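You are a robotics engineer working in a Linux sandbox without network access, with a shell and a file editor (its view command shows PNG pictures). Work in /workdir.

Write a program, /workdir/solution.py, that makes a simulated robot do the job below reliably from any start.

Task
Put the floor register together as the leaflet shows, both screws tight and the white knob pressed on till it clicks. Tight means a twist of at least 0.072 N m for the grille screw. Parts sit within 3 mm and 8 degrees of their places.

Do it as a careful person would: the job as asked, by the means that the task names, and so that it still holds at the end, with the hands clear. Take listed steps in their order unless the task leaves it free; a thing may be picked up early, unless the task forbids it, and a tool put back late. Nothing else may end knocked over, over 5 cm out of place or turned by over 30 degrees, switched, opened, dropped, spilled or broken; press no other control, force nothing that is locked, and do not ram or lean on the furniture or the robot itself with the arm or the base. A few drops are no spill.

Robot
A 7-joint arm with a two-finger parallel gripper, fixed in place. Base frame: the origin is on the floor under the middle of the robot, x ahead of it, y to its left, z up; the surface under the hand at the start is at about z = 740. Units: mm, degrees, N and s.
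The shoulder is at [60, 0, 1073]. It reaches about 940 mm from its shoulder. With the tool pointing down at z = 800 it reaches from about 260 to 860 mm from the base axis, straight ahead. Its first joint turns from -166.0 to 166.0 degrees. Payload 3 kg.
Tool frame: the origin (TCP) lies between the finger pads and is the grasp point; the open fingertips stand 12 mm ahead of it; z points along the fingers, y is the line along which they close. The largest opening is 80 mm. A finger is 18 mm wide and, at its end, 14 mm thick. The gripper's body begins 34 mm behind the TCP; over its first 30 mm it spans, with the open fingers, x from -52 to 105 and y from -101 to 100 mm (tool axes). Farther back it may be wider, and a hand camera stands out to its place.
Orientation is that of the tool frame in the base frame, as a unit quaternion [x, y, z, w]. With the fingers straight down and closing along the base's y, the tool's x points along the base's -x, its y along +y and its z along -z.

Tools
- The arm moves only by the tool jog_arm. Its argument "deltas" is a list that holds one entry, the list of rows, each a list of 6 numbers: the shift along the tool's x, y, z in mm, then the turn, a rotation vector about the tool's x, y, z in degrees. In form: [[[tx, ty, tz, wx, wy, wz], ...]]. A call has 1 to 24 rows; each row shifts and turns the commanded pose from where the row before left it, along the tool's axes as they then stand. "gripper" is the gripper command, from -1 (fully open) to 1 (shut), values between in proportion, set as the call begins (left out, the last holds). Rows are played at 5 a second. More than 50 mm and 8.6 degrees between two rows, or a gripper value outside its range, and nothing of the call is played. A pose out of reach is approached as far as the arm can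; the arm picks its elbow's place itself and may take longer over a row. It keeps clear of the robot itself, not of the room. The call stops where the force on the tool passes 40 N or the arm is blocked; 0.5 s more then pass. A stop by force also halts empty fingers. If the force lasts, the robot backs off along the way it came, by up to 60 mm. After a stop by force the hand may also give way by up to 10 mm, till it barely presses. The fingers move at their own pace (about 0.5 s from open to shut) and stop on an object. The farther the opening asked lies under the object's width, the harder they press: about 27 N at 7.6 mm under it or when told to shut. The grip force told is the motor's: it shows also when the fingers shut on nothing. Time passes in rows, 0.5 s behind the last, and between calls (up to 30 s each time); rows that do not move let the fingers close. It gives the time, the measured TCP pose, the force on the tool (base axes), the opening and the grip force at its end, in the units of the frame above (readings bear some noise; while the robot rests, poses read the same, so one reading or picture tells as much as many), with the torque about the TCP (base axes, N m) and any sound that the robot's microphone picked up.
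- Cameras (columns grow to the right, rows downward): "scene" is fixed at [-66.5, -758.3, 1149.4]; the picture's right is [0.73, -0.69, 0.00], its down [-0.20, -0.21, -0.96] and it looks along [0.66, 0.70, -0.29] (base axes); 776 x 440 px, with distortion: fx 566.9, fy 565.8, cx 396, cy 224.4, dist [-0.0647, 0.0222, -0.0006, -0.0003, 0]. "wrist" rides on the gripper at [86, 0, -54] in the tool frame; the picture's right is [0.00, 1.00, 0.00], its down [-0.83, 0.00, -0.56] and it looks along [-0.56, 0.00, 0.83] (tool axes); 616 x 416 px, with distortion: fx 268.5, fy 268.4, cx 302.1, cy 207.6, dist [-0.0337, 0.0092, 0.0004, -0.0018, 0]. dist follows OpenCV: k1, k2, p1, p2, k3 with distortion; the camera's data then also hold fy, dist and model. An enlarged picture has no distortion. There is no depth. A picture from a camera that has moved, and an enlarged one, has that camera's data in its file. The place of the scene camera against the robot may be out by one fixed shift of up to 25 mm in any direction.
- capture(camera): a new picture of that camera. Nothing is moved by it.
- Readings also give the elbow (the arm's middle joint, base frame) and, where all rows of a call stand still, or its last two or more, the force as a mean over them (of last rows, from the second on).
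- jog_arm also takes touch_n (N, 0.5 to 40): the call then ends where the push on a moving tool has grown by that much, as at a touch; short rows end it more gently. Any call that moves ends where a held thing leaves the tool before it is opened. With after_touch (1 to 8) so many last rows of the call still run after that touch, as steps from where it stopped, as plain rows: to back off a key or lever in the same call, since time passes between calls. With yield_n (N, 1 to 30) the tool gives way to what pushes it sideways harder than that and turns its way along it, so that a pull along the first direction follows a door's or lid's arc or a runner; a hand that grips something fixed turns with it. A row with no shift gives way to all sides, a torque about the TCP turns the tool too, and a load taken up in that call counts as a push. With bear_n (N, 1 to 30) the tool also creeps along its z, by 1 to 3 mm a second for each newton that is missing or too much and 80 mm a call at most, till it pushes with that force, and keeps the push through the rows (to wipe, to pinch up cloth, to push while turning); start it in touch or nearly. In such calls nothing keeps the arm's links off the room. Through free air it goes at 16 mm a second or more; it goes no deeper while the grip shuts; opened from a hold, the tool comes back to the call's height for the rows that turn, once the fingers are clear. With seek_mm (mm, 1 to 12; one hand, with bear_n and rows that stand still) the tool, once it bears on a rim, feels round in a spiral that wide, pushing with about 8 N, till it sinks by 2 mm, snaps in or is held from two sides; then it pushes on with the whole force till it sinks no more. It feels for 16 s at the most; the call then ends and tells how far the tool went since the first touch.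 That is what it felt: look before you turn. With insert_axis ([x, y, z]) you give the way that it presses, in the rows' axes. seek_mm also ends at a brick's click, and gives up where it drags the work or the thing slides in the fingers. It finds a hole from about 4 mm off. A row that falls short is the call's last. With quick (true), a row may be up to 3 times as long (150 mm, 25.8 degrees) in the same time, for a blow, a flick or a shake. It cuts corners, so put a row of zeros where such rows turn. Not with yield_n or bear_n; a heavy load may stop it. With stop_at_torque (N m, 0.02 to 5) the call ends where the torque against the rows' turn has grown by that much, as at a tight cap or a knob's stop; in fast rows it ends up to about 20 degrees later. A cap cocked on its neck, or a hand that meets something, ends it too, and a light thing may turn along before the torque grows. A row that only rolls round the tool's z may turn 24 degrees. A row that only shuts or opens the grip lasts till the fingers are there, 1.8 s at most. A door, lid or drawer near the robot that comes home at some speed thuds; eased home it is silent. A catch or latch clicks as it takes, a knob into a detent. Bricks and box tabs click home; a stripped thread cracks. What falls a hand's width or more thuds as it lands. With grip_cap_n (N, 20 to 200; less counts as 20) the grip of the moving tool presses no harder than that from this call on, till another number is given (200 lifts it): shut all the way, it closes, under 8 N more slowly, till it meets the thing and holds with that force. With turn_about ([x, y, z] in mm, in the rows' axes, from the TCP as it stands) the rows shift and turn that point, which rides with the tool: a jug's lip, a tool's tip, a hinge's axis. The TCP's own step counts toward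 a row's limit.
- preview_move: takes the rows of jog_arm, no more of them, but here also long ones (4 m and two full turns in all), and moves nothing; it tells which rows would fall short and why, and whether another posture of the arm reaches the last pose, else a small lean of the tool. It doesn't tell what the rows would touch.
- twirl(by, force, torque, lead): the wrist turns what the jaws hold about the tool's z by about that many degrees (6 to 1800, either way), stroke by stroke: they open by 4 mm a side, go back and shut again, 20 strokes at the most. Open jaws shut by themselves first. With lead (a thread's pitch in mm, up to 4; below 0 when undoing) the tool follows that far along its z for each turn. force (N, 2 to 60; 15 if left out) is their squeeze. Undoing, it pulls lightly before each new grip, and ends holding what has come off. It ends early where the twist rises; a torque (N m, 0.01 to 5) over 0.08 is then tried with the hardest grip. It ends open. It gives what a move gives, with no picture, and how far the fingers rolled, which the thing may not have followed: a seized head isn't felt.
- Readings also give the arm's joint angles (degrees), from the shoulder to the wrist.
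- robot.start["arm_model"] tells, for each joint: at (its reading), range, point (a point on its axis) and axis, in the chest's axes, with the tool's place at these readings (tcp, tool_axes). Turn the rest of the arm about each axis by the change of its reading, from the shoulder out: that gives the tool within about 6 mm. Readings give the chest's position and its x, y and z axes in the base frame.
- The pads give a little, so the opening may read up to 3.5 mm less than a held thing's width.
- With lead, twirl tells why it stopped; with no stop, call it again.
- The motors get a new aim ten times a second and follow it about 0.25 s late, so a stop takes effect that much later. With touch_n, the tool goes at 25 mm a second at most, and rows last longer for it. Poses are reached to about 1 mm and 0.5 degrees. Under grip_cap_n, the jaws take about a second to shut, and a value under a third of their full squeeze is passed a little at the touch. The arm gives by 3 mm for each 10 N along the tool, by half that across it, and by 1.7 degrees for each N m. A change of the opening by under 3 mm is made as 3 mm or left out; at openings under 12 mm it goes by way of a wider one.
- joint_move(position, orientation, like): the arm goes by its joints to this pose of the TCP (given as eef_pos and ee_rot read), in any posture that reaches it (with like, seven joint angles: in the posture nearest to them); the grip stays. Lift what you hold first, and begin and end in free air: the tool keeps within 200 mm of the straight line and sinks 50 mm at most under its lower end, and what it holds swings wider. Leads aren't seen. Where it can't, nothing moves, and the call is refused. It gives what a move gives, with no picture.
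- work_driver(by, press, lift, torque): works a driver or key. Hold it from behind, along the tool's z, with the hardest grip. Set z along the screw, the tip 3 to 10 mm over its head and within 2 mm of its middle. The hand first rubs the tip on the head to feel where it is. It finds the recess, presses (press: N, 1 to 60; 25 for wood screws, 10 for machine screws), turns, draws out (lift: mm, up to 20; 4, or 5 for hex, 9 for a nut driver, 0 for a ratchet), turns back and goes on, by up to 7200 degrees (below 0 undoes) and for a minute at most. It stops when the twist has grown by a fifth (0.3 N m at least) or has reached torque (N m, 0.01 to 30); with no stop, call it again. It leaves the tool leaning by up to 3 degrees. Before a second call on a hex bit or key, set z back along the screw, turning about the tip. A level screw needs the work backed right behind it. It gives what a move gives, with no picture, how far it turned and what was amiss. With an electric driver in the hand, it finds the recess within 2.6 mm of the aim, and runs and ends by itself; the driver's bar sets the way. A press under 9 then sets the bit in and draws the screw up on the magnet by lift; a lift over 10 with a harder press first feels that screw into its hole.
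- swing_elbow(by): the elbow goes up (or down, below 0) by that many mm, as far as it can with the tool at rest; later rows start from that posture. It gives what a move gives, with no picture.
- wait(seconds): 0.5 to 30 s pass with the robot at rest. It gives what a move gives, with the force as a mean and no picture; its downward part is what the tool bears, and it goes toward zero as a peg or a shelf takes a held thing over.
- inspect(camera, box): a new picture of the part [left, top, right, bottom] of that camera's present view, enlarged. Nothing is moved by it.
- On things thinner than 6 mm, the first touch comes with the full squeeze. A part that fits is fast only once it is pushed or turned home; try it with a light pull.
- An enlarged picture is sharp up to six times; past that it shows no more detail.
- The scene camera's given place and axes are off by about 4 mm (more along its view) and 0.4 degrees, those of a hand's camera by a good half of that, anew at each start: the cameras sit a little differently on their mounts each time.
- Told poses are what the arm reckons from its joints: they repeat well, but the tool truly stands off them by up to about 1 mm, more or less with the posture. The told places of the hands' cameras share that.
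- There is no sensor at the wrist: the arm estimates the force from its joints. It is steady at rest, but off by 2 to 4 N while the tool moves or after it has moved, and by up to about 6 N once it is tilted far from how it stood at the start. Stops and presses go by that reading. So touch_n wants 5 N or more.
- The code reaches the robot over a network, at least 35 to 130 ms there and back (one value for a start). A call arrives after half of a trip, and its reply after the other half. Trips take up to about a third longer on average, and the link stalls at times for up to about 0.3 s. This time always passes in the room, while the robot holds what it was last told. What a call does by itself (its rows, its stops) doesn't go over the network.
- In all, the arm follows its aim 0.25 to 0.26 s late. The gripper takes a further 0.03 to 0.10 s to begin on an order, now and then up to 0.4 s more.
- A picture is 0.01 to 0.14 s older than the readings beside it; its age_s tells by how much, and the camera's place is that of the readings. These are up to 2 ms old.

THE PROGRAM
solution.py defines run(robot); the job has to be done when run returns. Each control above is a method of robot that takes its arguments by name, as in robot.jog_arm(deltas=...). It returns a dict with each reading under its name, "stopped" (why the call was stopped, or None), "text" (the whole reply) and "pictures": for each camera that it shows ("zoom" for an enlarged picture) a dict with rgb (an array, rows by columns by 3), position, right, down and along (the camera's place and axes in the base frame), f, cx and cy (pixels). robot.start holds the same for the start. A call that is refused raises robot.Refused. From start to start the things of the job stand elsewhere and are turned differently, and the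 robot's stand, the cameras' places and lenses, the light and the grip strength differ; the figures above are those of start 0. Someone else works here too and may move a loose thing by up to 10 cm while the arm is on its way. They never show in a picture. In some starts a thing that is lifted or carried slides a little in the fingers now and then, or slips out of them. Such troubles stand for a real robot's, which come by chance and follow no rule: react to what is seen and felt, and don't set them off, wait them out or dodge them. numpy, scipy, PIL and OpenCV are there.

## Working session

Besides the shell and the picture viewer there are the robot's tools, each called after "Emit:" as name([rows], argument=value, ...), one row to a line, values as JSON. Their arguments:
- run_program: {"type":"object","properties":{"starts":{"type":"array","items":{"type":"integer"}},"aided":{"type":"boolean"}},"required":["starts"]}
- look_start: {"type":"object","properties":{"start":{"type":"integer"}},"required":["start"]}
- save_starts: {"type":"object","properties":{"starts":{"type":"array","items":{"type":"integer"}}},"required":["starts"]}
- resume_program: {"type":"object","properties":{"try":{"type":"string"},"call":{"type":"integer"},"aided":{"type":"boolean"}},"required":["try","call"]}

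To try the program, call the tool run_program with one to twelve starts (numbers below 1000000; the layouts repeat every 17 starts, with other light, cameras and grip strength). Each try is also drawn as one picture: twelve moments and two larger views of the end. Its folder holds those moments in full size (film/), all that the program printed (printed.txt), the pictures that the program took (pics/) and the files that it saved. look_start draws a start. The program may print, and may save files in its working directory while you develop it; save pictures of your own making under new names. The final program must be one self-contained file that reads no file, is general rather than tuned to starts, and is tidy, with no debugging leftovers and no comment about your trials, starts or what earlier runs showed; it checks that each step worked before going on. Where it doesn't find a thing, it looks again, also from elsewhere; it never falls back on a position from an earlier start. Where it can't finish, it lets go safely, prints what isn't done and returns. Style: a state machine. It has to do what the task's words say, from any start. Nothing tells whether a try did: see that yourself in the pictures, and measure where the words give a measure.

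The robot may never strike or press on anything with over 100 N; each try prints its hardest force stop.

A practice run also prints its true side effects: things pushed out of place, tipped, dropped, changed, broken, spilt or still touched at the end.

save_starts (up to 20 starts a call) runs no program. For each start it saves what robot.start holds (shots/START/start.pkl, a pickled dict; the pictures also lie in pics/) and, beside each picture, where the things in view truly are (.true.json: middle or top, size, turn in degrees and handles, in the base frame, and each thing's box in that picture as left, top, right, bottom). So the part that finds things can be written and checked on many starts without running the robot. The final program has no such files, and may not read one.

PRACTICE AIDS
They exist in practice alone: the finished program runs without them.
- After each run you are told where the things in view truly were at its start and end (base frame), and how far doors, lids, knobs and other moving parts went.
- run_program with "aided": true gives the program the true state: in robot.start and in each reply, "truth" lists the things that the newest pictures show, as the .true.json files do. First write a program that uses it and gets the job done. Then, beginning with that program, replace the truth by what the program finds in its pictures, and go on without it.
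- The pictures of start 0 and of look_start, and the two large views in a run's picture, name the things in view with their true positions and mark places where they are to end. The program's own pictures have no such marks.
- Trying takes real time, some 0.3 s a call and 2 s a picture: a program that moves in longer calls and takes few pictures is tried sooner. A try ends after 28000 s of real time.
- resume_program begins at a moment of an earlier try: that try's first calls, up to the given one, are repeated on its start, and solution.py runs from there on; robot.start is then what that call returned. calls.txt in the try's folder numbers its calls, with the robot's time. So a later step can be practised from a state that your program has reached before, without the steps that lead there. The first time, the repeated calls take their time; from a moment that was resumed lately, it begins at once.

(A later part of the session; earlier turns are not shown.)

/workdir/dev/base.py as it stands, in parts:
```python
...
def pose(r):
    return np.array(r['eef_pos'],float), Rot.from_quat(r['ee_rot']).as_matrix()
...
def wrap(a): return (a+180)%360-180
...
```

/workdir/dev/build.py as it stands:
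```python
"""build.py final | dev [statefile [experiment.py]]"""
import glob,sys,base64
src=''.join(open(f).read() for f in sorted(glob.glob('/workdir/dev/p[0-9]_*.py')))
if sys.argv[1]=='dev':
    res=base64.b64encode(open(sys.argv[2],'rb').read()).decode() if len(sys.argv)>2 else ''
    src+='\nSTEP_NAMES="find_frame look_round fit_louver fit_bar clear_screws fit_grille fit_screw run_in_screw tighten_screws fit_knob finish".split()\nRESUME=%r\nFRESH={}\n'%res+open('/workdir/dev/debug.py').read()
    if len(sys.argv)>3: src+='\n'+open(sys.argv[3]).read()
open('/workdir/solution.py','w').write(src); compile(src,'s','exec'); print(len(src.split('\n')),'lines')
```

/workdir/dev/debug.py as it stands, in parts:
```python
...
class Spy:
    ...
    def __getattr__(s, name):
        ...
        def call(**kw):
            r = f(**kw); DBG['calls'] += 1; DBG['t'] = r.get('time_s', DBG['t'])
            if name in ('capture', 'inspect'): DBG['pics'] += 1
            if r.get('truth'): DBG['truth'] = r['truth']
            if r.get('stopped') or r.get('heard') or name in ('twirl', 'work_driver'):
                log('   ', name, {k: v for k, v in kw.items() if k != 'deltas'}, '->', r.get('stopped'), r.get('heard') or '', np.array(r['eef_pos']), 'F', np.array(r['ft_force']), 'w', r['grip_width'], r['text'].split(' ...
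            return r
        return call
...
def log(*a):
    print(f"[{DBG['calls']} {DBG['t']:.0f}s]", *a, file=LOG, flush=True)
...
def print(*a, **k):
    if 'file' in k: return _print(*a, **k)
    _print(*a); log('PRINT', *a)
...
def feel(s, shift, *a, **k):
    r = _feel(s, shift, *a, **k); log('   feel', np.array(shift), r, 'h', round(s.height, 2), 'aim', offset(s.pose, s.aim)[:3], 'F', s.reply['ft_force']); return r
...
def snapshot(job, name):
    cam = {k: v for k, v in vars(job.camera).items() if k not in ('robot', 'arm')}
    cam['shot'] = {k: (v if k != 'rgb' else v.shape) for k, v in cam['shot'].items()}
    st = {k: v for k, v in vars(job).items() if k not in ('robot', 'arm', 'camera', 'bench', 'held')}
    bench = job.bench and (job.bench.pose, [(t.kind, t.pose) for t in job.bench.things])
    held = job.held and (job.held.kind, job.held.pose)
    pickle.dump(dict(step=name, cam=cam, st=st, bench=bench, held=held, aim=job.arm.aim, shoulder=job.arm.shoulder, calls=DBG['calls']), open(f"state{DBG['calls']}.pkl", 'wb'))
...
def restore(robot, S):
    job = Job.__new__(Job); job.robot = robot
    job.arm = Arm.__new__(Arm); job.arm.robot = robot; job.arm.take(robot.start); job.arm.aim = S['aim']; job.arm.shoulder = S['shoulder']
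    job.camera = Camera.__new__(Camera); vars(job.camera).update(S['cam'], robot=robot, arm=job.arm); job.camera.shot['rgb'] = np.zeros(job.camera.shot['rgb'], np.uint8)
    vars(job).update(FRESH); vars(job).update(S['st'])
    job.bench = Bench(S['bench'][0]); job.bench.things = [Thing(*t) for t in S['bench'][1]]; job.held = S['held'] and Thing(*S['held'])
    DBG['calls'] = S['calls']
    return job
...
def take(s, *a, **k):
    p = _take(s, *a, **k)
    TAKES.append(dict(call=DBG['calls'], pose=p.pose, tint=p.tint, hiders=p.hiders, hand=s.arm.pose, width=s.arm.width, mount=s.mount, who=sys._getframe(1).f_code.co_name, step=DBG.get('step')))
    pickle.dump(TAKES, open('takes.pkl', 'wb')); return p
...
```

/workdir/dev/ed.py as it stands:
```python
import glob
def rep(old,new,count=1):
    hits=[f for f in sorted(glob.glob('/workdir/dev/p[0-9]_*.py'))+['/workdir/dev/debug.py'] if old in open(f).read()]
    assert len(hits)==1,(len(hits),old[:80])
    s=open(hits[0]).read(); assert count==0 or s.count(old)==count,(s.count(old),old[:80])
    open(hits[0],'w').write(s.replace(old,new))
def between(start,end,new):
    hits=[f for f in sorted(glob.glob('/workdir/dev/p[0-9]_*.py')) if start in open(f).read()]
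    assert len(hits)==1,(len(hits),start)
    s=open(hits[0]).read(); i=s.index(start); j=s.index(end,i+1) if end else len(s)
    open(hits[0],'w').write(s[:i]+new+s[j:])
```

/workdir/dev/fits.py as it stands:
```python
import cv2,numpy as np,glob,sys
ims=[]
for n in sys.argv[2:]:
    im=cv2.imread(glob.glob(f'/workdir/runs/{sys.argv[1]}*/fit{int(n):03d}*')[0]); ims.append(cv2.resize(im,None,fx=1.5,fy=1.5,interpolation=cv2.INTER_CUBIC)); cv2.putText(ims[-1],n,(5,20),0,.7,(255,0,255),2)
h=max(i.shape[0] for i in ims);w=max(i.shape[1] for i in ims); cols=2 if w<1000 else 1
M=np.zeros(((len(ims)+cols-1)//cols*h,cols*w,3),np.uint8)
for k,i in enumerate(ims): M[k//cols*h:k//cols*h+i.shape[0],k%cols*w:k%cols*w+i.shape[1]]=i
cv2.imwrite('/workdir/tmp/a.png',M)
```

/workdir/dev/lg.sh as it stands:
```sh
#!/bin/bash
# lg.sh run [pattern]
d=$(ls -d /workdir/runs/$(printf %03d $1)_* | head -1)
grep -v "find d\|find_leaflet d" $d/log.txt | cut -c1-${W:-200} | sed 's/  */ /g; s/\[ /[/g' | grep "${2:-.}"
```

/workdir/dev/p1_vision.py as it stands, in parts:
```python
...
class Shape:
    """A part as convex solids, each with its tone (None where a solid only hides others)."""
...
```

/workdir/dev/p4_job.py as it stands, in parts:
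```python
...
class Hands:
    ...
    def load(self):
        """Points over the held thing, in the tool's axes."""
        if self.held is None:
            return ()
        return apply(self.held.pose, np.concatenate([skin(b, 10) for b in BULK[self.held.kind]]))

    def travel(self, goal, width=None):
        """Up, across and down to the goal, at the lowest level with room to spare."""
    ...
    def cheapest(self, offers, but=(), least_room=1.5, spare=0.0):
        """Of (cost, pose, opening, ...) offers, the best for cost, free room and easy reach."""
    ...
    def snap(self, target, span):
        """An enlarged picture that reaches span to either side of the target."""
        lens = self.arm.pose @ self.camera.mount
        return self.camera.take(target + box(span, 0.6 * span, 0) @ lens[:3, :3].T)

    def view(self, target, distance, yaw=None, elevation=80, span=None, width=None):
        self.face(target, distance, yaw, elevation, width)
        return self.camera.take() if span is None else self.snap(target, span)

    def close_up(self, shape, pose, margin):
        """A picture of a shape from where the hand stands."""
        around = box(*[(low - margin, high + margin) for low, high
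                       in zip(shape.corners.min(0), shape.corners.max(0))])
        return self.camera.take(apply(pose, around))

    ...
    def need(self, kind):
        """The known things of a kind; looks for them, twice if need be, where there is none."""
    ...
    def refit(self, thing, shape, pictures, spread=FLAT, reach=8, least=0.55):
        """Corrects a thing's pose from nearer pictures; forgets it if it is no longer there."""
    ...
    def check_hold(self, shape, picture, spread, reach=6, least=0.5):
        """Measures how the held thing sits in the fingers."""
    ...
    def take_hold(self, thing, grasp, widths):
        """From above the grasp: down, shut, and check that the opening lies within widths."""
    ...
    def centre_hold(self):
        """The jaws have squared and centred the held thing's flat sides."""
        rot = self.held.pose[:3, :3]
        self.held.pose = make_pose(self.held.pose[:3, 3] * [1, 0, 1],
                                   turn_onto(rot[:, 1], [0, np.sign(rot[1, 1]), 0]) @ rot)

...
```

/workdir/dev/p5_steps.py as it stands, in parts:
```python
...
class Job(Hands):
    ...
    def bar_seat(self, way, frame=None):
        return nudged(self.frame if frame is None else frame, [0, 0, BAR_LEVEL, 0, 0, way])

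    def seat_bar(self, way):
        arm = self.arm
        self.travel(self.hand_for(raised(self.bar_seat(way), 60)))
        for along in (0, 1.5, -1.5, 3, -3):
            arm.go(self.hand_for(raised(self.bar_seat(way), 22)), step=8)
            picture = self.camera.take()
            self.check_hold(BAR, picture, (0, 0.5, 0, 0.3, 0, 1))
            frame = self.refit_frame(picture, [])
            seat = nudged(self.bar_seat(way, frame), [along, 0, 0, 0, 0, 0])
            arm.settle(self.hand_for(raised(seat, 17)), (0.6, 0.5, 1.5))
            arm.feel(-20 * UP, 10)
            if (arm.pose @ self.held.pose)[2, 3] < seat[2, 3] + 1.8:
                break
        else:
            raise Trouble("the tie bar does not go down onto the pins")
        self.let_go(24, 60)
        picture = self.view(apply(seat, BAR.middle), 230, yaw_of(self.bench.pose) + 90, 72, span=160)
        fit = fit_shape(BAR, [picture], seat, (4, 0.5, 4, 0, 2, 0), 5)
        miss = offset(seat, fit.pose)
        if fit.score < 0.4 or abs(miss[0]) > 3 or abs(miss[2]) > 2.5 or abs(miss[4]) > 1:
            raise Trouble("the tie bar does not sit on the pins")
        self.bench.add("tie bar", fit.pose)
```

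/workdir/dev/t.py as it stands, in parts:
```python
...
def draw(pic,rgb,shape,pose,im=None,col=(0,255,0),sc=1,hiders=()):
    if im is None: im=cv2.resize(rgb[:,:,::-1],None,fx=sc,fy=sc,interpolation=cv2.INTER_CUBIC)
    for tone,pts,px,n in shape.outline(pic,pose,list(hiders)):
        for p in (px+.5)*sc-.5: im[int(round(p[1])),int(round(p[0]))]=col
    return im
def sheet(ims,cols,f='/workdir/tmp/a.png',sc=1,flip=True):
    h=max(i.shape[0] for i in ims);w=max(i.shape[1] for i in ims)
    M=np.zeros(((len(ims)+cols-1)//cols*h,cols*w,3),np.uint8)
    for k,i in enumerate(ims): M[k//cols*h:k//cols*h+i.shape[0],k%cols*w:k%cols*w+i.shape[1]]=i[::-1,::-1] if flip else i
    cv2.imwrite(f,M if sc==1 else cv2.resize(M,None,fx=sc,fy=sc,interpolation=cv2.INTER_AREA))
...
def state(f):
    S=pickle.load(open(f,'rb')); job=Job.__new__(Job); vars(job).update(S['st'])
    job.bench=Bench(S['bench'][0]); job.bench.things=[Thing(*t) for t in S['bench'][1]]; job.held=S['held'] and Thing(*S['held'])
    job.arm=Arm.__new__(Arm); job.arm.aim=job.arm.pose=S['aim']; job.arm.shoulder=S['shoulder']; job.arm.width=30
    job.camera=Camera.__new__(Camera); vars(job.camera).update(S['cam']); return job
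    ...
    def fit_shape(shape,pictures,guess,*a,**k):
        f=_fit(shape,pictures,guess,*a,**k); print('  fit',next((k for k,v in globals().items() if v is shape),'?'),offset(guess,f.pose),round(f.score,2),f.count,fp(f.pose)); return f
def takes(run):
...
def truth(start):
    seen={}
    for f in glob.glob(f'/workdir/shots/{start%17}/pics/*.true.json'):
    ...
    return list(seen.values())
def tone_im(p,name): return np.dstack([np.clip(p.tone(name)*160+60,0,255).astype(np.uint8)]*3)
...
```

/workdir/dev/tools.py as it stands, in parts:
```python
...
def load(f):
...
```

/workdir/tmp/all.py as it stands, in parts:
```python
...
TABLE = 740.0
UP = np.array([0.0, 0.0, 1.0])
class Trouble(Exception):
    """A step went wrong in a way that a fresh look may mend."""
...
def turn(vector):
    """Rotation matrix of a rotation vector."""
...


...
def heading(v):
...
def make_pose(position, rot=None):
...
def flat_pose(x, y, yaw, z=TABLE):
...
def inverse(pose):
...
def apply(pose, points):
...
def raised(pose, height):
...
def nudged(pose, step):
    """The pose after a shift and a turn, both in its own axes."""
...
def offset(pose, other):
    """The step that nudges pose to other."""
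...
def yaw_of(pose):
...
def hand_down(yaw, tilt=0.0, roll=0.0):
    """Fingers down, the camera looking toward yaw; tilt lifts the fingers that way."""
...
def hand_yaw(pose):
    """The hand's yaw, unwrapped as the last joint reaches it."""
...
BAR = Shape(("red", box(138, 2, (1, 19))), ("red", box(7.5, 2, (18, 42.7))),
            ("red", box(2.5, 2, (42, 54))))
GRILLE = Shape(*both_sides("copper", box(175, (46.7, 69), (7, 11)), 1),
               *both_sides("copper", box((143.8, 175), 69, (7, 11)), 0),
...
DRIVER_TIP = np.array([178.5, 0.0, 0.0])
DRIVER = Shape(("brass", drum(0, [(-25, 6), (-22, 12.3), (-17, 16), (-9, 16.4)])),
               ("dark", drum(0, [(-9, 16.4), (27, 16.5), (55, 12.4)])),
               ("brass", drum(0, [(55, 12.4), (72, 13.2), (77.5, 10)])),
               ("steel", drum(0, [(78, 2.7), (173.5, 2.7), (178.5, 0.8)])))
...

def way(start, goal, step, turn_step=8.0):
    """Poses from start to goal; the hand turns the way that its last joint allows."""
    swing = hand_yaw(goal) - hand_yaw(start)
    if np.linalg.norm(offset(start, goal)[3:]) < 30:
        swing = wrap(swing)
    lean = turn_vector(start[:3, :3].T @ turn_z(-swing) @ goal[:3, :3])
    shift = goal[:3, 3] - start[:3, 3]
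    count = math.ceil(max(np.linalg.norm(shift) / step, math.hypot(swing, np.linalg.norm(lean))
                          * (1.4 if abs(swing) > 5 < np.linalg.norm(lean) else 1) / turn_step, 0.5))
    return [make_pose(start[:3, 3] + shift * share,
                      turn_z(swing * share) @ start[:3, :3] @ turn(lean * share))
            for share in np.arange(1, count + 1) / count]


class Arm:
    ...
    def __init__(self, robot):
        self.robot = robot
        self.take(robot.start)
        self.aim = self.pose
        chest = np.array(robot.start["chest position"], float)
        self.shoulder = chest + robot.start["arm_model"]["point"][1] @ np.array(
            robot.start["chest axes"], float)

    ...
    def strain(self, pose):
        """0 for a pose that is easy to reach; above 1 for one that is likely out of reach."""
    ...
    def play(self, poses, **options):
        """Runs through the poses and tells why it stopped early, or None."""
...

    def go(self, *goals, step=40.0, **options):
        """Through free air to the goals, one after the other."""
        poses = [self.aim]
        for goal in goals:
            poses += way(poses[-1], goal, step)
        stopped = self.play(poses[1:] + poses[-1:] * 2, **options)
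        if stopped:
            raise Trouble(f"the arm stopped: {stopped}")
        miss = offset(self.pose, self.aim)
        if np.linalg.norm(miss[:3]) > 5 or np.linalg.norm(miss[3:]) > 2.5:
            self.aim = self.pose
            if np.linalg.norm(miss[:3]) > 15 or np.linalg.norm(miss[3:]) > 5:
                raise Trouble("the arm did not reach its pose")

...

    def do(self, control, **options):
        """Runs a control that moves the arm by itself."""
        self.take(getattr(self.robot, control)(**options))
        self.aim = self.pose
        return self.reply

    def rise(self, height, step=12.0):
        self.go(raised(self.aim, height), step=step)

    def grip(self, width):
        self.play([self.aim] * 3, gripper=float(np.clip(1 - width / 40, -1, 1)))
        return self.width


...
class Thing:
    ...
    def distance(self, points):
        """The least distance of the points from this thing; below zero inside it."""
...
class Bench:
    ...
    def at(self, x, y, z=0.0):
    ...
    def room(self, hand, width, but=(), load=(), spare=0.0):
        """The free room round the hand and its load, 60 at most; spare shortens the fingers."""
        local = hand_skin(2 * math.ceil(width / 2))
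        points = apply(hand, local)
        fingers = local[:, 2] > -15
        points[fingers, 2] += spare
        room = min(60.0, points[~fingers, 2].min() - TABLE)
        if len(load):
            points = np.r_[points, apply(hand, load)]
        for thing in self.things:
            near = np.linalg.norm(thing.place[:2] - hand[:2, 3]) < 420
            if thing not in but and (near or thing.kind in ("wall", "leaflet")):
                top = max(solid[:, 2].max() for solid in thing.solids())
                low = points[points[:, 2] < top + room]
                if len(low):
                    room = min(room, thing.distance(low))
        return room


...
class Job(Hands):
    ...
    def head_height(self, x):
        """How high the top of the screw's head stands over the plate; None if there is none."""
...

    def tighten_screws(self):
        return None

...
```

```bash
cd /workdir && cat > tmp/e.py <<'E'
exec(open('/workdir/dev/t.py').read())
T=takes(25); p=[p for p in T if p.call==244][0]
job=state('runs/025_start1/state218.pkl')
BAR_TOP=Shape(*BAR.solids,sharp=lambda q:q[:,2]>17)
for way in (0,180):
  seat=job.bar_seat(way)
  f=fit_shape(BAR_TOP,[p],seat,(4,0.5,4,0,2,0),5); print(offset(seat,f.pose),f.score,f.count)
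sheet([draw(p,p.rgb,BAR_TOP,f.pose,sc=1),tone_im(p,'red')],2,sc=1)
E
python3 tmp/e.py
```

```text
[ 0.74  0.08  0.52 -0.   -1.93  0.  ] 0.6631578947368421 190
[-0.74 -0.08  0.51  0.    1.93 -0.  ] 0.6631578947368421 190
```

```bash
cd /workdir && cat > tmp/e.py <<'E'
exec(open('/workdir/dev/ed.py').read())
rep('''GRILLE = Shape(*both''','''BAR_BACK = Shape(*BAR.solids, sharp=lambda points: points[:, 2] > 17)
GRILLE = Shape(*both''')
rep('''230, yaw_of(self.bench.pose) + 90, 72, span=160)
        fit = fit_shape(BAR, [picture], seat, (4, 0.5, 4, 0, 2, 0), 5)
        miss = offset(seat, fit.pose)
        if fit.score < 0.4 or abs(miss[0]) > 3 or abs(miss[2]) > 2.5 or abs(miss[4]) > 1:''','''230, yaw_of(self.bench.pose) + 90, 50, span=160)
        fit = fit_shape(BAR_BACK, [picture], seat, (4, 0.8, 4, 0, 2, 0.5), 5)
        miss = offset(seat, fit.pose)
        if fit.score < 0.4 or abs(miss[0]) > 3 or abs(miss[2]) > 3.5 or abs(miss[4]) > 1.6:''')
E
python3 tmp/e.py && python3 dev/build.py dev runs/025_start1/state218.pkl
```

```text
1633 lines
```

Emit:
resume_program(try="025_start1", call=217)

```text
start 1: the program ran to its end; ended at 667 s after 140 calls; force stops 0; side effects: none; picture: runs/026_start1/film.png
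truly, at the start (base frame, mm): louver middle [400.0, 294.0, 750.0], turned -92.0 degrees; louver middle [406.0, 361.0, 750.0], turned -91.0 degrees; louver middle [402.0, 431.0, 750.0], turned -89.0 degrees; louver middle [390.0, 535.0, 750.0], turned -15.0 degrees; louver middle [563.0, 535.0, 750.0], turned -54.0 degrees; louver middle [639.0, 315.0, 750.0], turned -173.0 degrees; louver middle [524.0, 323.0, 750.0], turned 179.0 degrees; tie bar middle [565.0, -329.0, 772.0], turned -91.0 degrees; floor grille middle [354.0, 72.0, 745.0], turned -88.0 degrees; grille screw middle [464.0, -22.0, 743.0], turned -169.0 degrees; grille screw middle [616.0, -395.0, 743.0], turned -72.0 degrees; slide knob middle [724.0, -288.0, 749.0], turned 21.0 degrees; register frame middle [545.0, 50.0, 768.0], turned -90.0 degrees
truly, at the end (base frame, mm): louver middle [545.0, 51.0, 762.0], turned -90.0 degrees; louver middle [544.0, 93.0, 762.0], turned -90.0 degrees; louver middle [544.0, 135.0, 762.0], turned -90.0 degrees; louver middle [545.0, -75.0, 762.0], turned -90.0 degrees; louver middle [544.0, 177.0, 762.0], turned -90.0 degrees; louver middle [545.0, 9.0, 762.0], turned -90.0 degrees; louver middle [545.0, -33.0, 762.0], turned -90.0 degrees; tie bar middle [544.0, 50.0, 786.0], turned -90.0 degrees; floor grille middle [544.0, 51.0, 795.0], turned 90.0 degrees; grille screw middle [464.0, -22.0, 743.0], turned -169.0 degrees; grille screw middle [544.0, -112.0, 796.0], turned -90.0 degrees; slide knob middle [724.0, -288.0, 749.0], turned 21.0 degrees; screw block middle [490.0, -240.0, 749.0], turned -90.0 degrees; register frame middle [545.0, 51.0, 768.0], turned -90.0 degrees; slotted block middle [565.0, -329.0, 749.0], turned -91.0 degrees; leaflet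 middle [795.0, 43.0, 873.0], turned -91.0 degrees
fit_screw: a screw lies where the fingers cannot reach it
height None
run_in_screw: the arm did not reach its pose
run_in_screw: the arm did not reach its pose
run_in_screw: the arm did not reach its pose
calls 358 pics 24 sim 666s real 499s cpu 4s
```

```bash
cd /workdir && dev/lg.sh 26 | sed -n 12,120p
```

```text
[240 374s] grip 24 -> 24.1 0.0
[245 382s] fit#5 BAR_BACK seat_bar d [-0.52 0.13 -1.24 0. 0.36 -0.06] score 0.78 n 205 at [544.74 50.61 757.76] 90.0
[245 382s] STEP clear_screws
[256 397s] fit#6 SCREW locate_screw[0.97, 0.96, 0.97, 0.98] d [0.4 -0.25 -1.76 0. -17.33 2.28] score 0.98 n 286 at [463.72 -13.25 743.39] -87.7
[256 397s] locate [70.5 -81. 6. ] -> (array([64.39, -80.63, 3.39]), array([0.04, -0.99, -0.17]))
[267 414s] fit#7 SCREW locate_screw[0.96, 0.96, 0.97, 0.96] d [0.98 1.19 -3.23 0. -35.03 -11.98] score 0.97 n 312 at [622.07 -387.81 742.67] -131.4
[267 414s] locate [442.63 69.75 6. ] -> (array([438.92, 77.77, 2.67]), array([-0.65, -0.74, -0.16]))
[267 414s] STEP fit_grille
[270 420s] fit#8 GRILLE refit d [0.11 -0.92 0. 0. 0. 0.06] score 0.64 n 1267 at [353.88 73.34 740. ] -87.7
[273 426s] fit#9 GRILLE refit d [-0.05 0.16 0. 0. 0. -0.16] score 0.55 n 2127 at [354.04 73.4 740. ] -87.8
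[275 430s] feel [-0. -0. -57.] False h 20.2 aim [0.38 0.35 1.2 ] F [-0.2, -0.7, -0.9]
[277 433s] settle 2 miss [-0.3 -0.17 -0.1 -0.16 -0.33 -0.05] aim [0.07 0.28 1.7 ] j [14. 17. -5. 168. -18. -5. 115.]
[278 434s] grip 0 -> 21.8 31.2
[284 446s] fit#10 GRILLE check_hold[0.44, 0.36, 0.35, 0.37] d [0.68 -0.37 -1.55 0.71 0.5 -0.06] score 0.44 n 569 at [544.53 51.23 818.35] 89.9
[284 446s] held grille [-1.08 -0.37 17.44] x [-57.3 -0.06 0.18] y [-0.06 57.3 -0.71]
[286 449s] settle 2 miss [0.11 0.13 0.36 0.06 -0.18 -0.05] aim [-0.68 -0.02 2.24] j [10. 18. -4. 140. 3. 22. -86.]
[287 452s] feel [-0. -0. -14.] False h 65.8 aim [-0.69 0.48 4.23] F [-1.1, -1.9, 0.9]
[288 454s] grip 34 -> 33.9 0.1
[293 463s] fit#11 GRILLE seat_grille d [0.81 0.04 0. 0. 0. 0.17] score 0.49 n 1260 at [544.32 51.94 790. ] 90.2
[293 463s] STEP fit_screw
[299 473s] fit#12 SCREW locate_screw[0.97, 0.96, 0.97, 0.97] d [0.51 1.45 -1.77 0. -17.27 -13.08] score 0.97 n 261 at [463.6 -13.55 742.57] -88.0
[299 473s] locate [70.8 -80.38 2.3 ] -> (array([64.7 , -80.75, 2.57]), array([0.03, -0.99, -0.16]))
[299 473s] TROUBLE fit_screw a screw lies where the fingers cannot reach it
[299 473s] PRINT fit_screw: a screw lies where the fingers cannot reach it
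[301 476s] STEP fit_screw
[307 488s] fit#13 SCREW locate_screw[0.98, 0.98, 0.97, 0.93] d [0.52 -0.45 2.35 0. 17.62 3.4 ] score 0.98 n 318 at [622.1 -387.92 742.48] -131.6
[307 488s] locate [443.74 73.53 1.62] -> (array([439.03, 77.81, 2.48]), array([-0.66, -0.74, -0.15]))
[310 493s] fit#14 SCREW refit d [1.15 -0.47 0. 0. 0. -0.59] score 0.80 n 189 at [621. -388.45 744.22] -132.2
[311 494s] grip 18 -> 17.9 0.1
[313 497s] feel [-0. -0. -21.] False h 28.1 aim [0.99 0.02 1.52] F [-0.8, -2.2, 0.5]
[317 501s] settle 4 miss [-0.32 -0.16 0.08 -0.12 0.04 0.02] aim [0.63 0.14 1.83] j [-5. 59. -29. 83. -11. 54. -64.]
[318 504s] jog_arm {'touch_n': 6} -> stopped in row 11: the force on the tool changed by as much as was asked; the commanded pose now lies on the row's line, as far along as the tool got [621.3 
[318 504s] feel [-0. -0. -16.5] True h 14.5 aim [0. 0. 0.] F [-1.0, -1.2, 2.7]
[319 506s] grip 0 -> 7.9 30.6
[324 514s] fit#15 SCREW check_hold[0.97, 0.65, 0.53, 0.93] d [0.08 -0.04 -1.87 0. 8.37 0.15] score 0.97 n 178 at [545.04 -109.73 827.07] 28.3
[324 514s] held screw [-6.81 0.04 9.83] x [34.25 -0.15 45.94] y [-0.1 -57.3 -0.11]
[328 519s] settle 4 miss [-0.3 0.21 -0.04 -0.04 -0.1 0.21] aim [-1.15 -0.56 0.31] j [-33. 18. 18. 139. 97. 21. -140.]
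[329 522s] jog_arm {'touch_n': 6} -> stopped in row 7: the force on the tool changed by as much as was asked; the commanded pose now lies on the row's line, as far along as the tool got [535. -
[329 522s] feel [-0. -0. -10.] True h 81.6 aim [0. 0. 0.] F [-1.1, -1.3, -0.2]
[332 524s] fit#16 SCREW check_hold[0.97, 0.72, 0.63, 0.97] d [-0.27 -0.14 -1.01 -0. -1.3 0.13] score 0.97 n 184 at [547.24 -110.29 827.52] -145.8
[332 524s] held screw [-7.79 0.18 10.22] x [35.29 -0.28 45.15] y [-0.18 -57.3 -0.22]
[334 526s] settle 2 miss [0.53 -0.18 -0.36 0.34 0. -0.13] aim [0.22 0.34 -0.18] j [-33. 18. 18. 139. 98. 22. -141.]
[335 529s] jog_arm {'touch_n': 6} -> stopped in row 10: the force on the tool changed by as much as was asked; the commanded pose now lies on the row's line, as far along as the tool got [536.3 
[335 529s] feel [-0. -0. -10.] True h 76.1 aim [0. 0. 0.] F [-0.8, -2.5, 0.3]
[336 530s] grip 18 -> 17.9 0.0
[338 533s] STEP run_in_screw
[341 537s] fit#17 HEAD head_height d [3.78 1.24 0.25 0. 0. 0. ] score 0.38 n 111 at [545.02 -109.82 801.72] 0.0
[341 537s] PRINT height None
[343 542s] settle 1 miss [-0.38 0.27 0.1 0.11 0.03 -0.12] aim [-0.38 0.27 0.1 ] j [2. 18. -14. 138. 11. 25. -54.]
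[344 545s] feel [-0. -0. -15.] False h 73.0 aim [-0.01 0.27 1.5 ] F [-2.2, -1.7, 3.8]
[346 605s] twirl {'by': 1800, 'force': 15} -> None [544.7 -111.3 813.4] F [-0.4 -1.2 -0.9] w 15.2 time_s: 605.0
[347 651s] twirl {'by': 720, 'force': 15} -> None [544.1 -112.4 813.1] F [-0.4 -1.8 0.5] w 15.9 time_s: 651.1
[350 656s] TROUBLE run_in_screw the arm did not reach its pose
[350 656s] PRINT run_in_screw: the arm did not reach its pose
[352 660s] STEP run_in_screw
[354 662s] TROUBLE run_in_screw the arm did not reach its pose
[354 662s] PRINT run_in_screw: the arm did not reach its pose
[356 665s] STEP run_in_screw
[358 666s] TROUBLE run_in_screw the arm did not reach its pose
[358 666s] PRINT run_in_screw: the arm did not reach its pose
```

View /workdir/runs/026_start1/film.png

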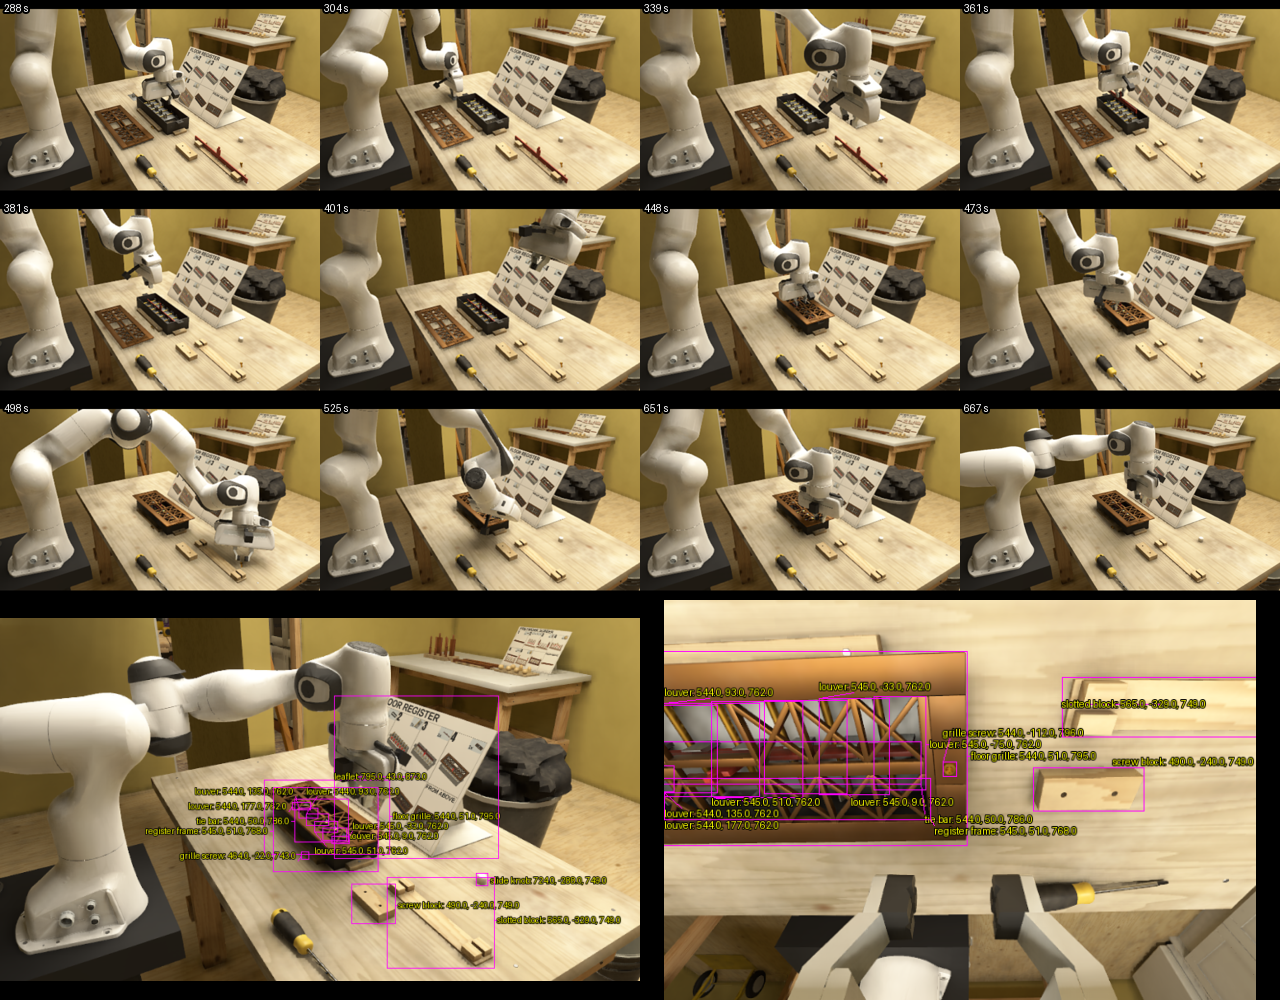

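```bash
cd /workdir && python3 dev/fits.py 026 8 10 11 15 16 17 && python3 - <<'E'
import pickle
s=pickle.load(open('/workdir/shots/1/start.pkl','rb')); print(s['arm_model']['range'], s['joint angles'])
E
```

```text
[[-164.0, 164.0], [-99.0, 99.0], [-164.0, 164.0], [6.0, 174.0], [-164.0, 164.0], [-33.0, 179.0], [-209.0, 119.0]] [32.3, -13.5, 1.1, 133.2, 0.3, 60.3, 33.0]
```

View /workdir/tmp/a.png

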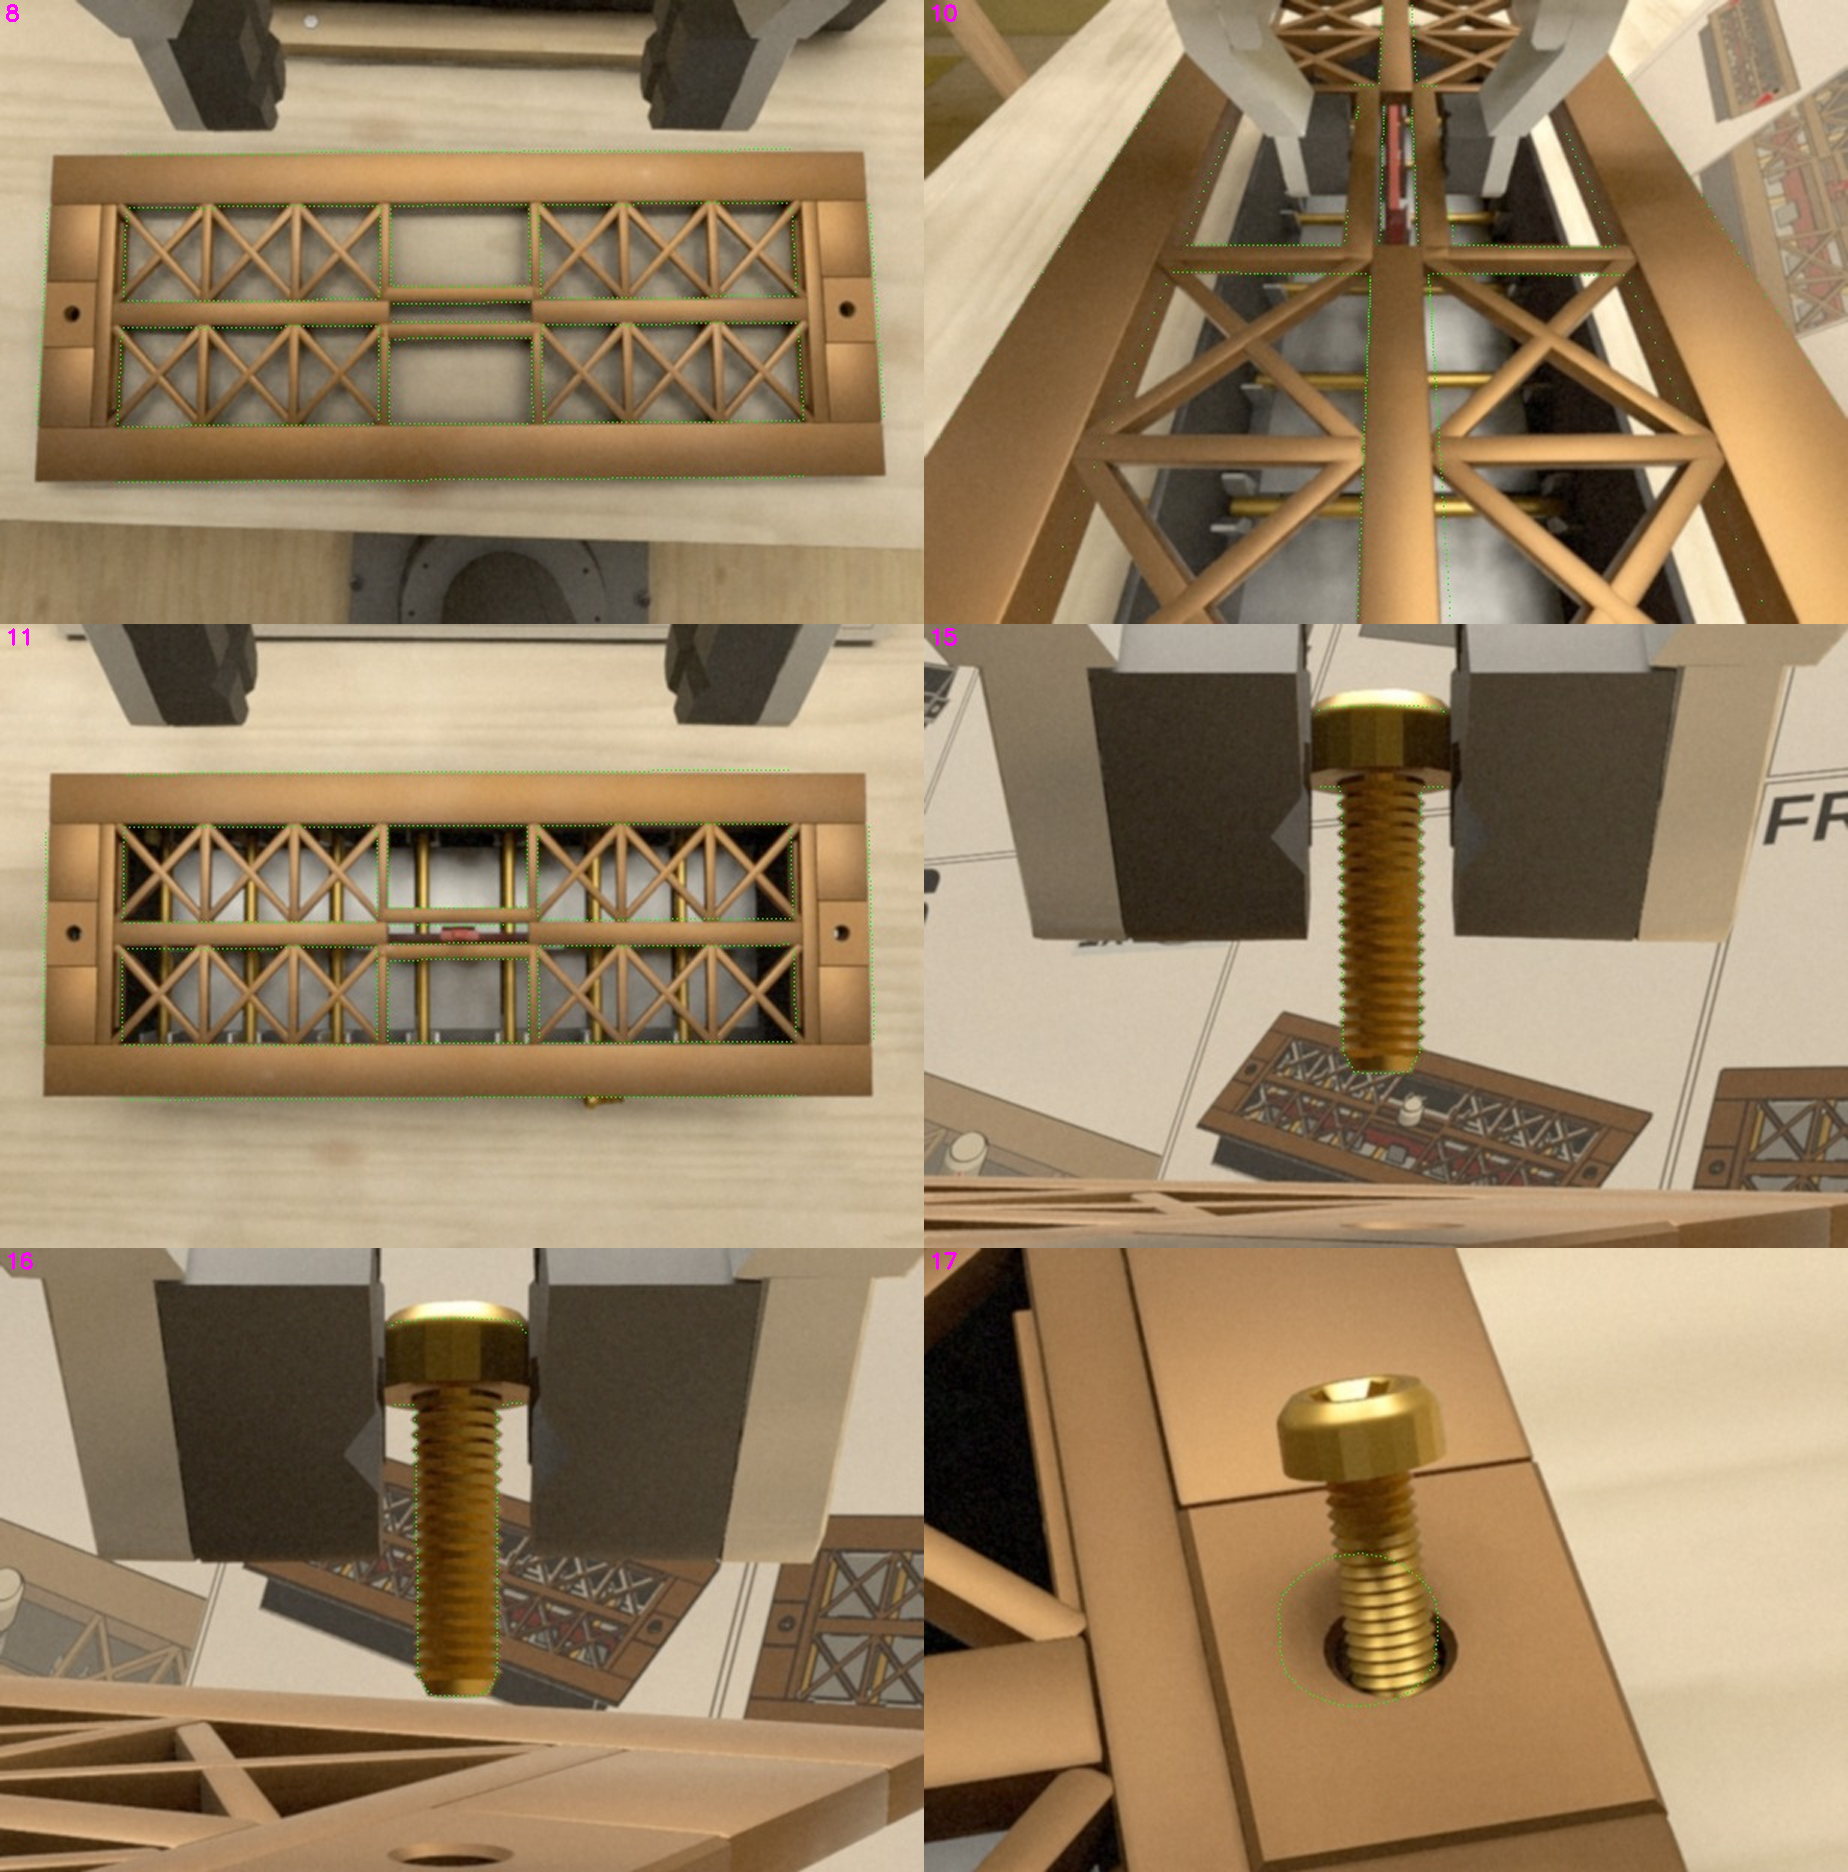

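```bash
cd /workdir && cat > tmp/e.py <<'E'
exec(open('/workdir/dev/t.py').read())
for s in range(17):
    T=truth(s); F=[t for t in T if t['name']=='register frame'][0]; F0=flat_pose(*F['centre'][:2],F['yaw'])
    if F0[:2,1]@F0[:2,3]<0: F0=nudged(F0,[0,0,0,0,0,180])
    out=[]
    for n in ('cross screwdriver','slide knob','grille screw'):
        for t in T:
            if t['name']==n: out.append((n[-6:],apply(inverse(F0),t['centre']).round().astype(int).tolist(),round(wrap(t['yaw']-yaw_of(F0)))))
    print(s,F0[:2,3],round(yaw_of(F0)),out)
E
python3 tmp/e.py; grep -rn "driver" dev/tools.py dev/base.py | head
```

```text
0 [595.  50.] -90 [('driver', [343, -192, 15], 7), ('e knob', [389, -7, 9], -154), (' screw', [125, 102, 4], -82), (' screw', [171, -110, 14], -150)]
1 [545.  50.] -90 [('e knob', [338, 179, 9], 111), (' screw', [72, -81, 3], -79), (' screw', [445, 71, 3], 18)]
2 [545. 150.] -90 [('driver', [372, -189, 15], 7), ('e knob', [390, -126, 9], 46), (' screw', [437, 137, 3], 69), (' screw', [339, 102, 3], 174)]
3 [ 421. -350.] -135 [('e knob', [208, -38, 9], -7), (' screw', [-9, -220, 10], 168), (' screw', [148, 115, 3], 159)]
4 [595.  50.] -90 [('driver', [351, -215, 15], -6), ('e knob', [308, 3, 9], -107), (' screw', [211, -13, 3], -178)]Traceback (most recent call last):
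  File "/workdir/tmp/e.py", line 3, in <module>
    T=truth(s); F=[t for t in T if t['name']=='register frame'][0]; F0=flat_pose(*F['centre'][:2],F['yaw'])
                  ~~~~~~~~~~~~~~~~~~~~~~~~~~~~~~~~~~~~~~~~~~~~~^^^
IndexError: list index out of range
```

```bash
cd /workdir && cat > tmp/e.py <<'E'
exec(open('/workdir/dev/ed.py').read())
rep('''    def do(self, control, **options):
        """Runs a control that moves the arm by itself."""
        self.take(getattr(self.robot, control)(**options))
        self.aim = self.pose
        return self.reply
''','''    def do(self, control, **options):
        """Runs a control that moves the arm by itself, and gives what it told."""
        self.take(getattr(self.robot, control)(**options))
        self.aim = self.pose
        return self.reply["text"]

    def unwind(self):
        """Rolls the hand until its last joint is well clear of its stops."""
        excess = self.reply["joint angles"][6] - np.mean(self.wrist_range)
        roll = np.clip(excess, -100, 100) - excess
        self.play([nudged(self.aim, [0, 0, 0, 0, 0, roll * share])
                   for share in (0.2, 0.4, 0.6, 0.8, 1, 1, 1)])
''')
rep('''        chest = np.array(robot.start["chest position"], float)
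''','''        self.wrist_range = robot.start["arm_model"]["range"][6]
        chest = np.array(robot.start["chest position"], float)
''')
rep("job.arm.shoulder = S['shoulder']\n","job.arm.shoulder = S['shoulder']; job.arm.wrist_range = (-209, 119)\n")
rep('''        if len(load):
            points = np.r_[points, apply(hand, load)]
''','''        if len(load):
            points = np.r_[points, apply(hand, load)]
            room = min(room, points[:, 2].min() - TABLE)
''')
rep("r['text'].split('\\n')[0][:200] if name != 'jog_arm' else '')","r['text'].split('time_s')[0][:400] + ' ... ' + ' | '.join(l for l in r['text'].split('\\n')[1:] if l.split(':')[0] not in ('eef_pos', 'ee_rot', 'ft_force', 'grip_width', 'elbow', 'chest position', 'chest axes')) if name != 'jog_arm' else '')")
between('''    def tighten_screws(self):''',None,'')
open('/workdir/dev/p7_driver.py','w').write('''    # -- the driver

    def take_driver(self):
        arm = self.arm
        driver = self.need("driver")[0]
        self.refit(driver, DRIVER, [self.view(apply(driver.pose, DRIVER.middle), 230, span=125, width=50)])
        plan = self.cheapest([(0.3 * (40 + tilt), make_pose(driver.place, hand_down(
            yaw_of(driver.pose) + 180, tilt)), 50) for tilt in (-40, -32, -24)], [driver])
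        if plan is None:
            raise Trouble("the driver cannot be gripped")
        self.travel(raised(plan[1], 60), width=50)
        self.take_hold(driver, plan[1], (29, 36))
        self.centre_hold()
        arm.rise(30, step=5)

    def driver_slant(self):
        """By how much the held driver points off the fingers' line, toward the camera."""
        return math.degrees(math.atan2(self.held.pose[0, 0], self.held.pose[2, 0]))

    def propped(self, tip, yaw, lean, slant):
        """The hand's pose with the driver's tip at a point, leaning so far off the upright."""
        reach = np.linalg.norm(apply(self.held.pose, DRIVER_TIP))
        return make_pose(tip - reach * hand_down(yaw, lean)[:, 2], hand_down(yaw, lean + slant))

    def swivel_driver(self, spot, yaw, lean):
        """Props the tip on the table and turns the hand until the driver lines up with it."""
        arm, slant = self.arm, self.driver_slant()
        start = self.propped(spot, yaw, lean, slant)
        self.travel(raised(start, 25))
        if not arm.feel(-40 * UP, 5):
            raise Trouble("the driver does not meet the table")
        place = arm.aim[:3, 3]
        arm.go(make_pose(place, hand_down(yaw, lean)), turn_step=3)
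        self.held.pose = make_pose([0, 0, 0], turn([0, -slant, 0])) @ self.held.pose
        arm.rise(15, step=5)

    def stand_driver(self):
        offers = []
        for x, y in itertools.product(range(-440, 441, 55), range(-200, 101, 50)):
            spot = self.bench.at(x, y)
            if min(thing.distance(spot[None]) for thing in self.bench.things) > 50:
                for aside in (0, 30, -30, 60, -60):
                    yaw = heading(spot) + aside
                    cost = (np.linalg.norm(spot - self.arm.pose[:3, 3]) / 150 + abs(aside) / 60
                            + 6 * self.arm.strain(self.propped(spot, yaw, 20, 0)))
                    offers.append((cost, self.propped(spot, yaw, 20, self.driver_slant()), 34, spot, yaw))
        plan = self.cheapest(offers, least_room=20)
        if plan is None:
            raise Trouble("no free place to stand the driver")
        self.swivel_driver(*plan[3:], 20)
''')
rep('def go(self, *goals, step=40.0, **options):','def go(self, *goals, step=40.0, turn_step=8.0, **options):')
rep('poses += way(poses[-1], goal, step)','poses += way(poses[-1], goal, step, turn_step)')
rep('def way(start, goal, step, turn_step=8.0):','def way(start, goal, step, turn_step=8.0):')
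E
python3 tmp/e.py; cat > tmp/x1.py <<'E'
def experiment(job):
    arm=job.arm; arm.aim=arm.pose; log('j',arm.reply['joint angles'], hand_yaw(arm.pose)-heading(arm.pose[:3,3]))
    arm.rise(30); arm.unwind(); log('j',arm.reply['joint angles'])
    log('height', job.head_height(job.loose_holes[-1]))
    job.take_driver(); log('held', job.held.pose, job.driver_slant())
    job.stand_driver(); log('held', job.held.pose, job.driver_slant(), arm.reply['joint angles'])
    p=job.close_up(DRIVER, arm.pose@job.held.pose, 10)
    job.check_hold(DRIVER,p,(3,0.5,3,0,5,1),12,0.1)
    p=job.snap(apply(arm.pose@job.held.pose,DRIVER_TIP-[15,0,0]),40)
    job.check_hold(DRIVER,p,(0.1,0.1,0.1,0,2,1),4,0.1)
    snapshot(job,'x')
E
python3 dev/build.py dev runs/026_start1/state338.pkl tmp/x1.py; grep -n "^34[4-8] " runs/026_start1/calls.txt
```

```text
1702 lines
344:344 545.9 s jog_arm
345:345 605.0 s twirl
346:346 651.1 s twirl
347:347 652.7 s jog_arm
348:348 655.5 s jog_arm
```

Emit:
resume_program(try="026_start1", call=346)

```text
start 1: the program ran to its end; ended at 664 s after 8 calls; force stops 0; side effects: none; picture: runs/027_start1/film.png
truly, at the start (base frame, mm): louver middle [400.0, 294.0, 750.0], turned -92.0 degrees; louver middle [406.0, 361.0, 750.0], turned -91.0 degrees; louver middle [402.0, 431.0, 750.0], turned -89.0 degrees; louver middle [390.0, 535.0, 750.0], turned -15.0 degrees; louver middle [563.0, 535.0, 750.0], turned -54.0 degrees; louver middle [639.0, 315.0, 750.0], turned -173.0 degrees; louver middle [524.0, 323.0, 750.0], turned 179.0 degrees; tie bar middle [565.0, -329.0, 772.0], turned -91.0 degrees; floor grille middle [354.0, 72.0, 745.0], turned -88.0 degrees; grille screw middle [464.0, -22.0, 743.0], turned -169.0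 degrees; grille screw middle [616.0, -395.0, 743.0], turned -72.0 degrees; slide knob middle [724.0, -288.0, 749.0], turned 21.0 degrees; register frame middle [545.0, 50.0, 768.0], turned -90.0 degrees
truly, at the end (base frame, mm): louver middle [544.0, 176.0, 762.0], turned -90.0 degrees; floor grille middle [544.0, 51.0, 795.0], turned 90.0 degrees; grille screw middle [464.0, -22.0, 743.0], turned -169.0 degrees; slide knob middle [724.0, -288.0, 749.0], turned 21.0 degrees; cross screwdriver middle [329.0, -291.0, 755.0], turned -85.0 degrees; screw block middle [490.0, -240.0, 749.0], turned -90.0 degrees; slotted block middle [565.0, -329.0, 749.0], turned -91.0 degrees; register frame middle [545.0, 50.0, 768.0], turned -90.0 degrees
Traceback (most recent call last):
  File "solution.py", line 1677, in run
    if 'experiment' in globals(): experiment(job)
                                  ~~~~~~~~~~^^^^^
  File "solution.py", line 1695, in experiment
    job.take_driver(); log('held', job.held.pose, job.driver_slant())
    ~~~~~~~~~~~~~~~^^
  File "solution.py", line 1494, in take_driver
    self.refit(driver, DRIVER, [self.view(apply(driver.pose, DRIVER.middle), 230, span=125, width=50)])
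    ~~~~~~~~~~^^^^^^^^^^^^^^^^^^^^^^^^^^^^^^^^^^^^^^^^^^^^^^^^^^^^^^^^^^^^^^^^^^^^^^^^^^^^^^^^^^^^^^^^^
  File "solution.py", line 964, in refit
    raise Trouble(f"the {thing.kind} is not where it was")
<run_path>.Trouble: the driver is not where it was

calls 346 pics 2 sim 664s real 7s cpu 1s
```

```bash
cd /workdir && dev/lg.sh 27 | head; python3 dev/fits.py 027 1 2
```

```text
[338 0s] j [33.6, 28.3, -42.6, 134.3, 39.5, 31.1, 118.9] 211.95109069617646
[340 654s] j [34.6, 22.7, -44.7, 135.7, 30.8, 32.5, 60.8]
[343 660s] fit#1 HEAD head_height d [0.99 -0.76 -1.04 0. 0. 0. ] score 0.88 n 113 at [543.72 -111.82 804.51] 0.0
[343 660s] height 5.512127566855156
[346 664s] fit#2 DRIVER refit d [0.7 0.89 0. -0. 0. -2.07] score 0.35 n 353 at [322.44 -213.78 756.15] -86.5
[346 664s] Traceback (most recent call last):
 File "solution.py", line 1677, in run
 if 'experiment' in globals(): experiment(job)
 ~~~~~~~~~~^^^^^
 File "solution.py", line 1695, in experiment
```

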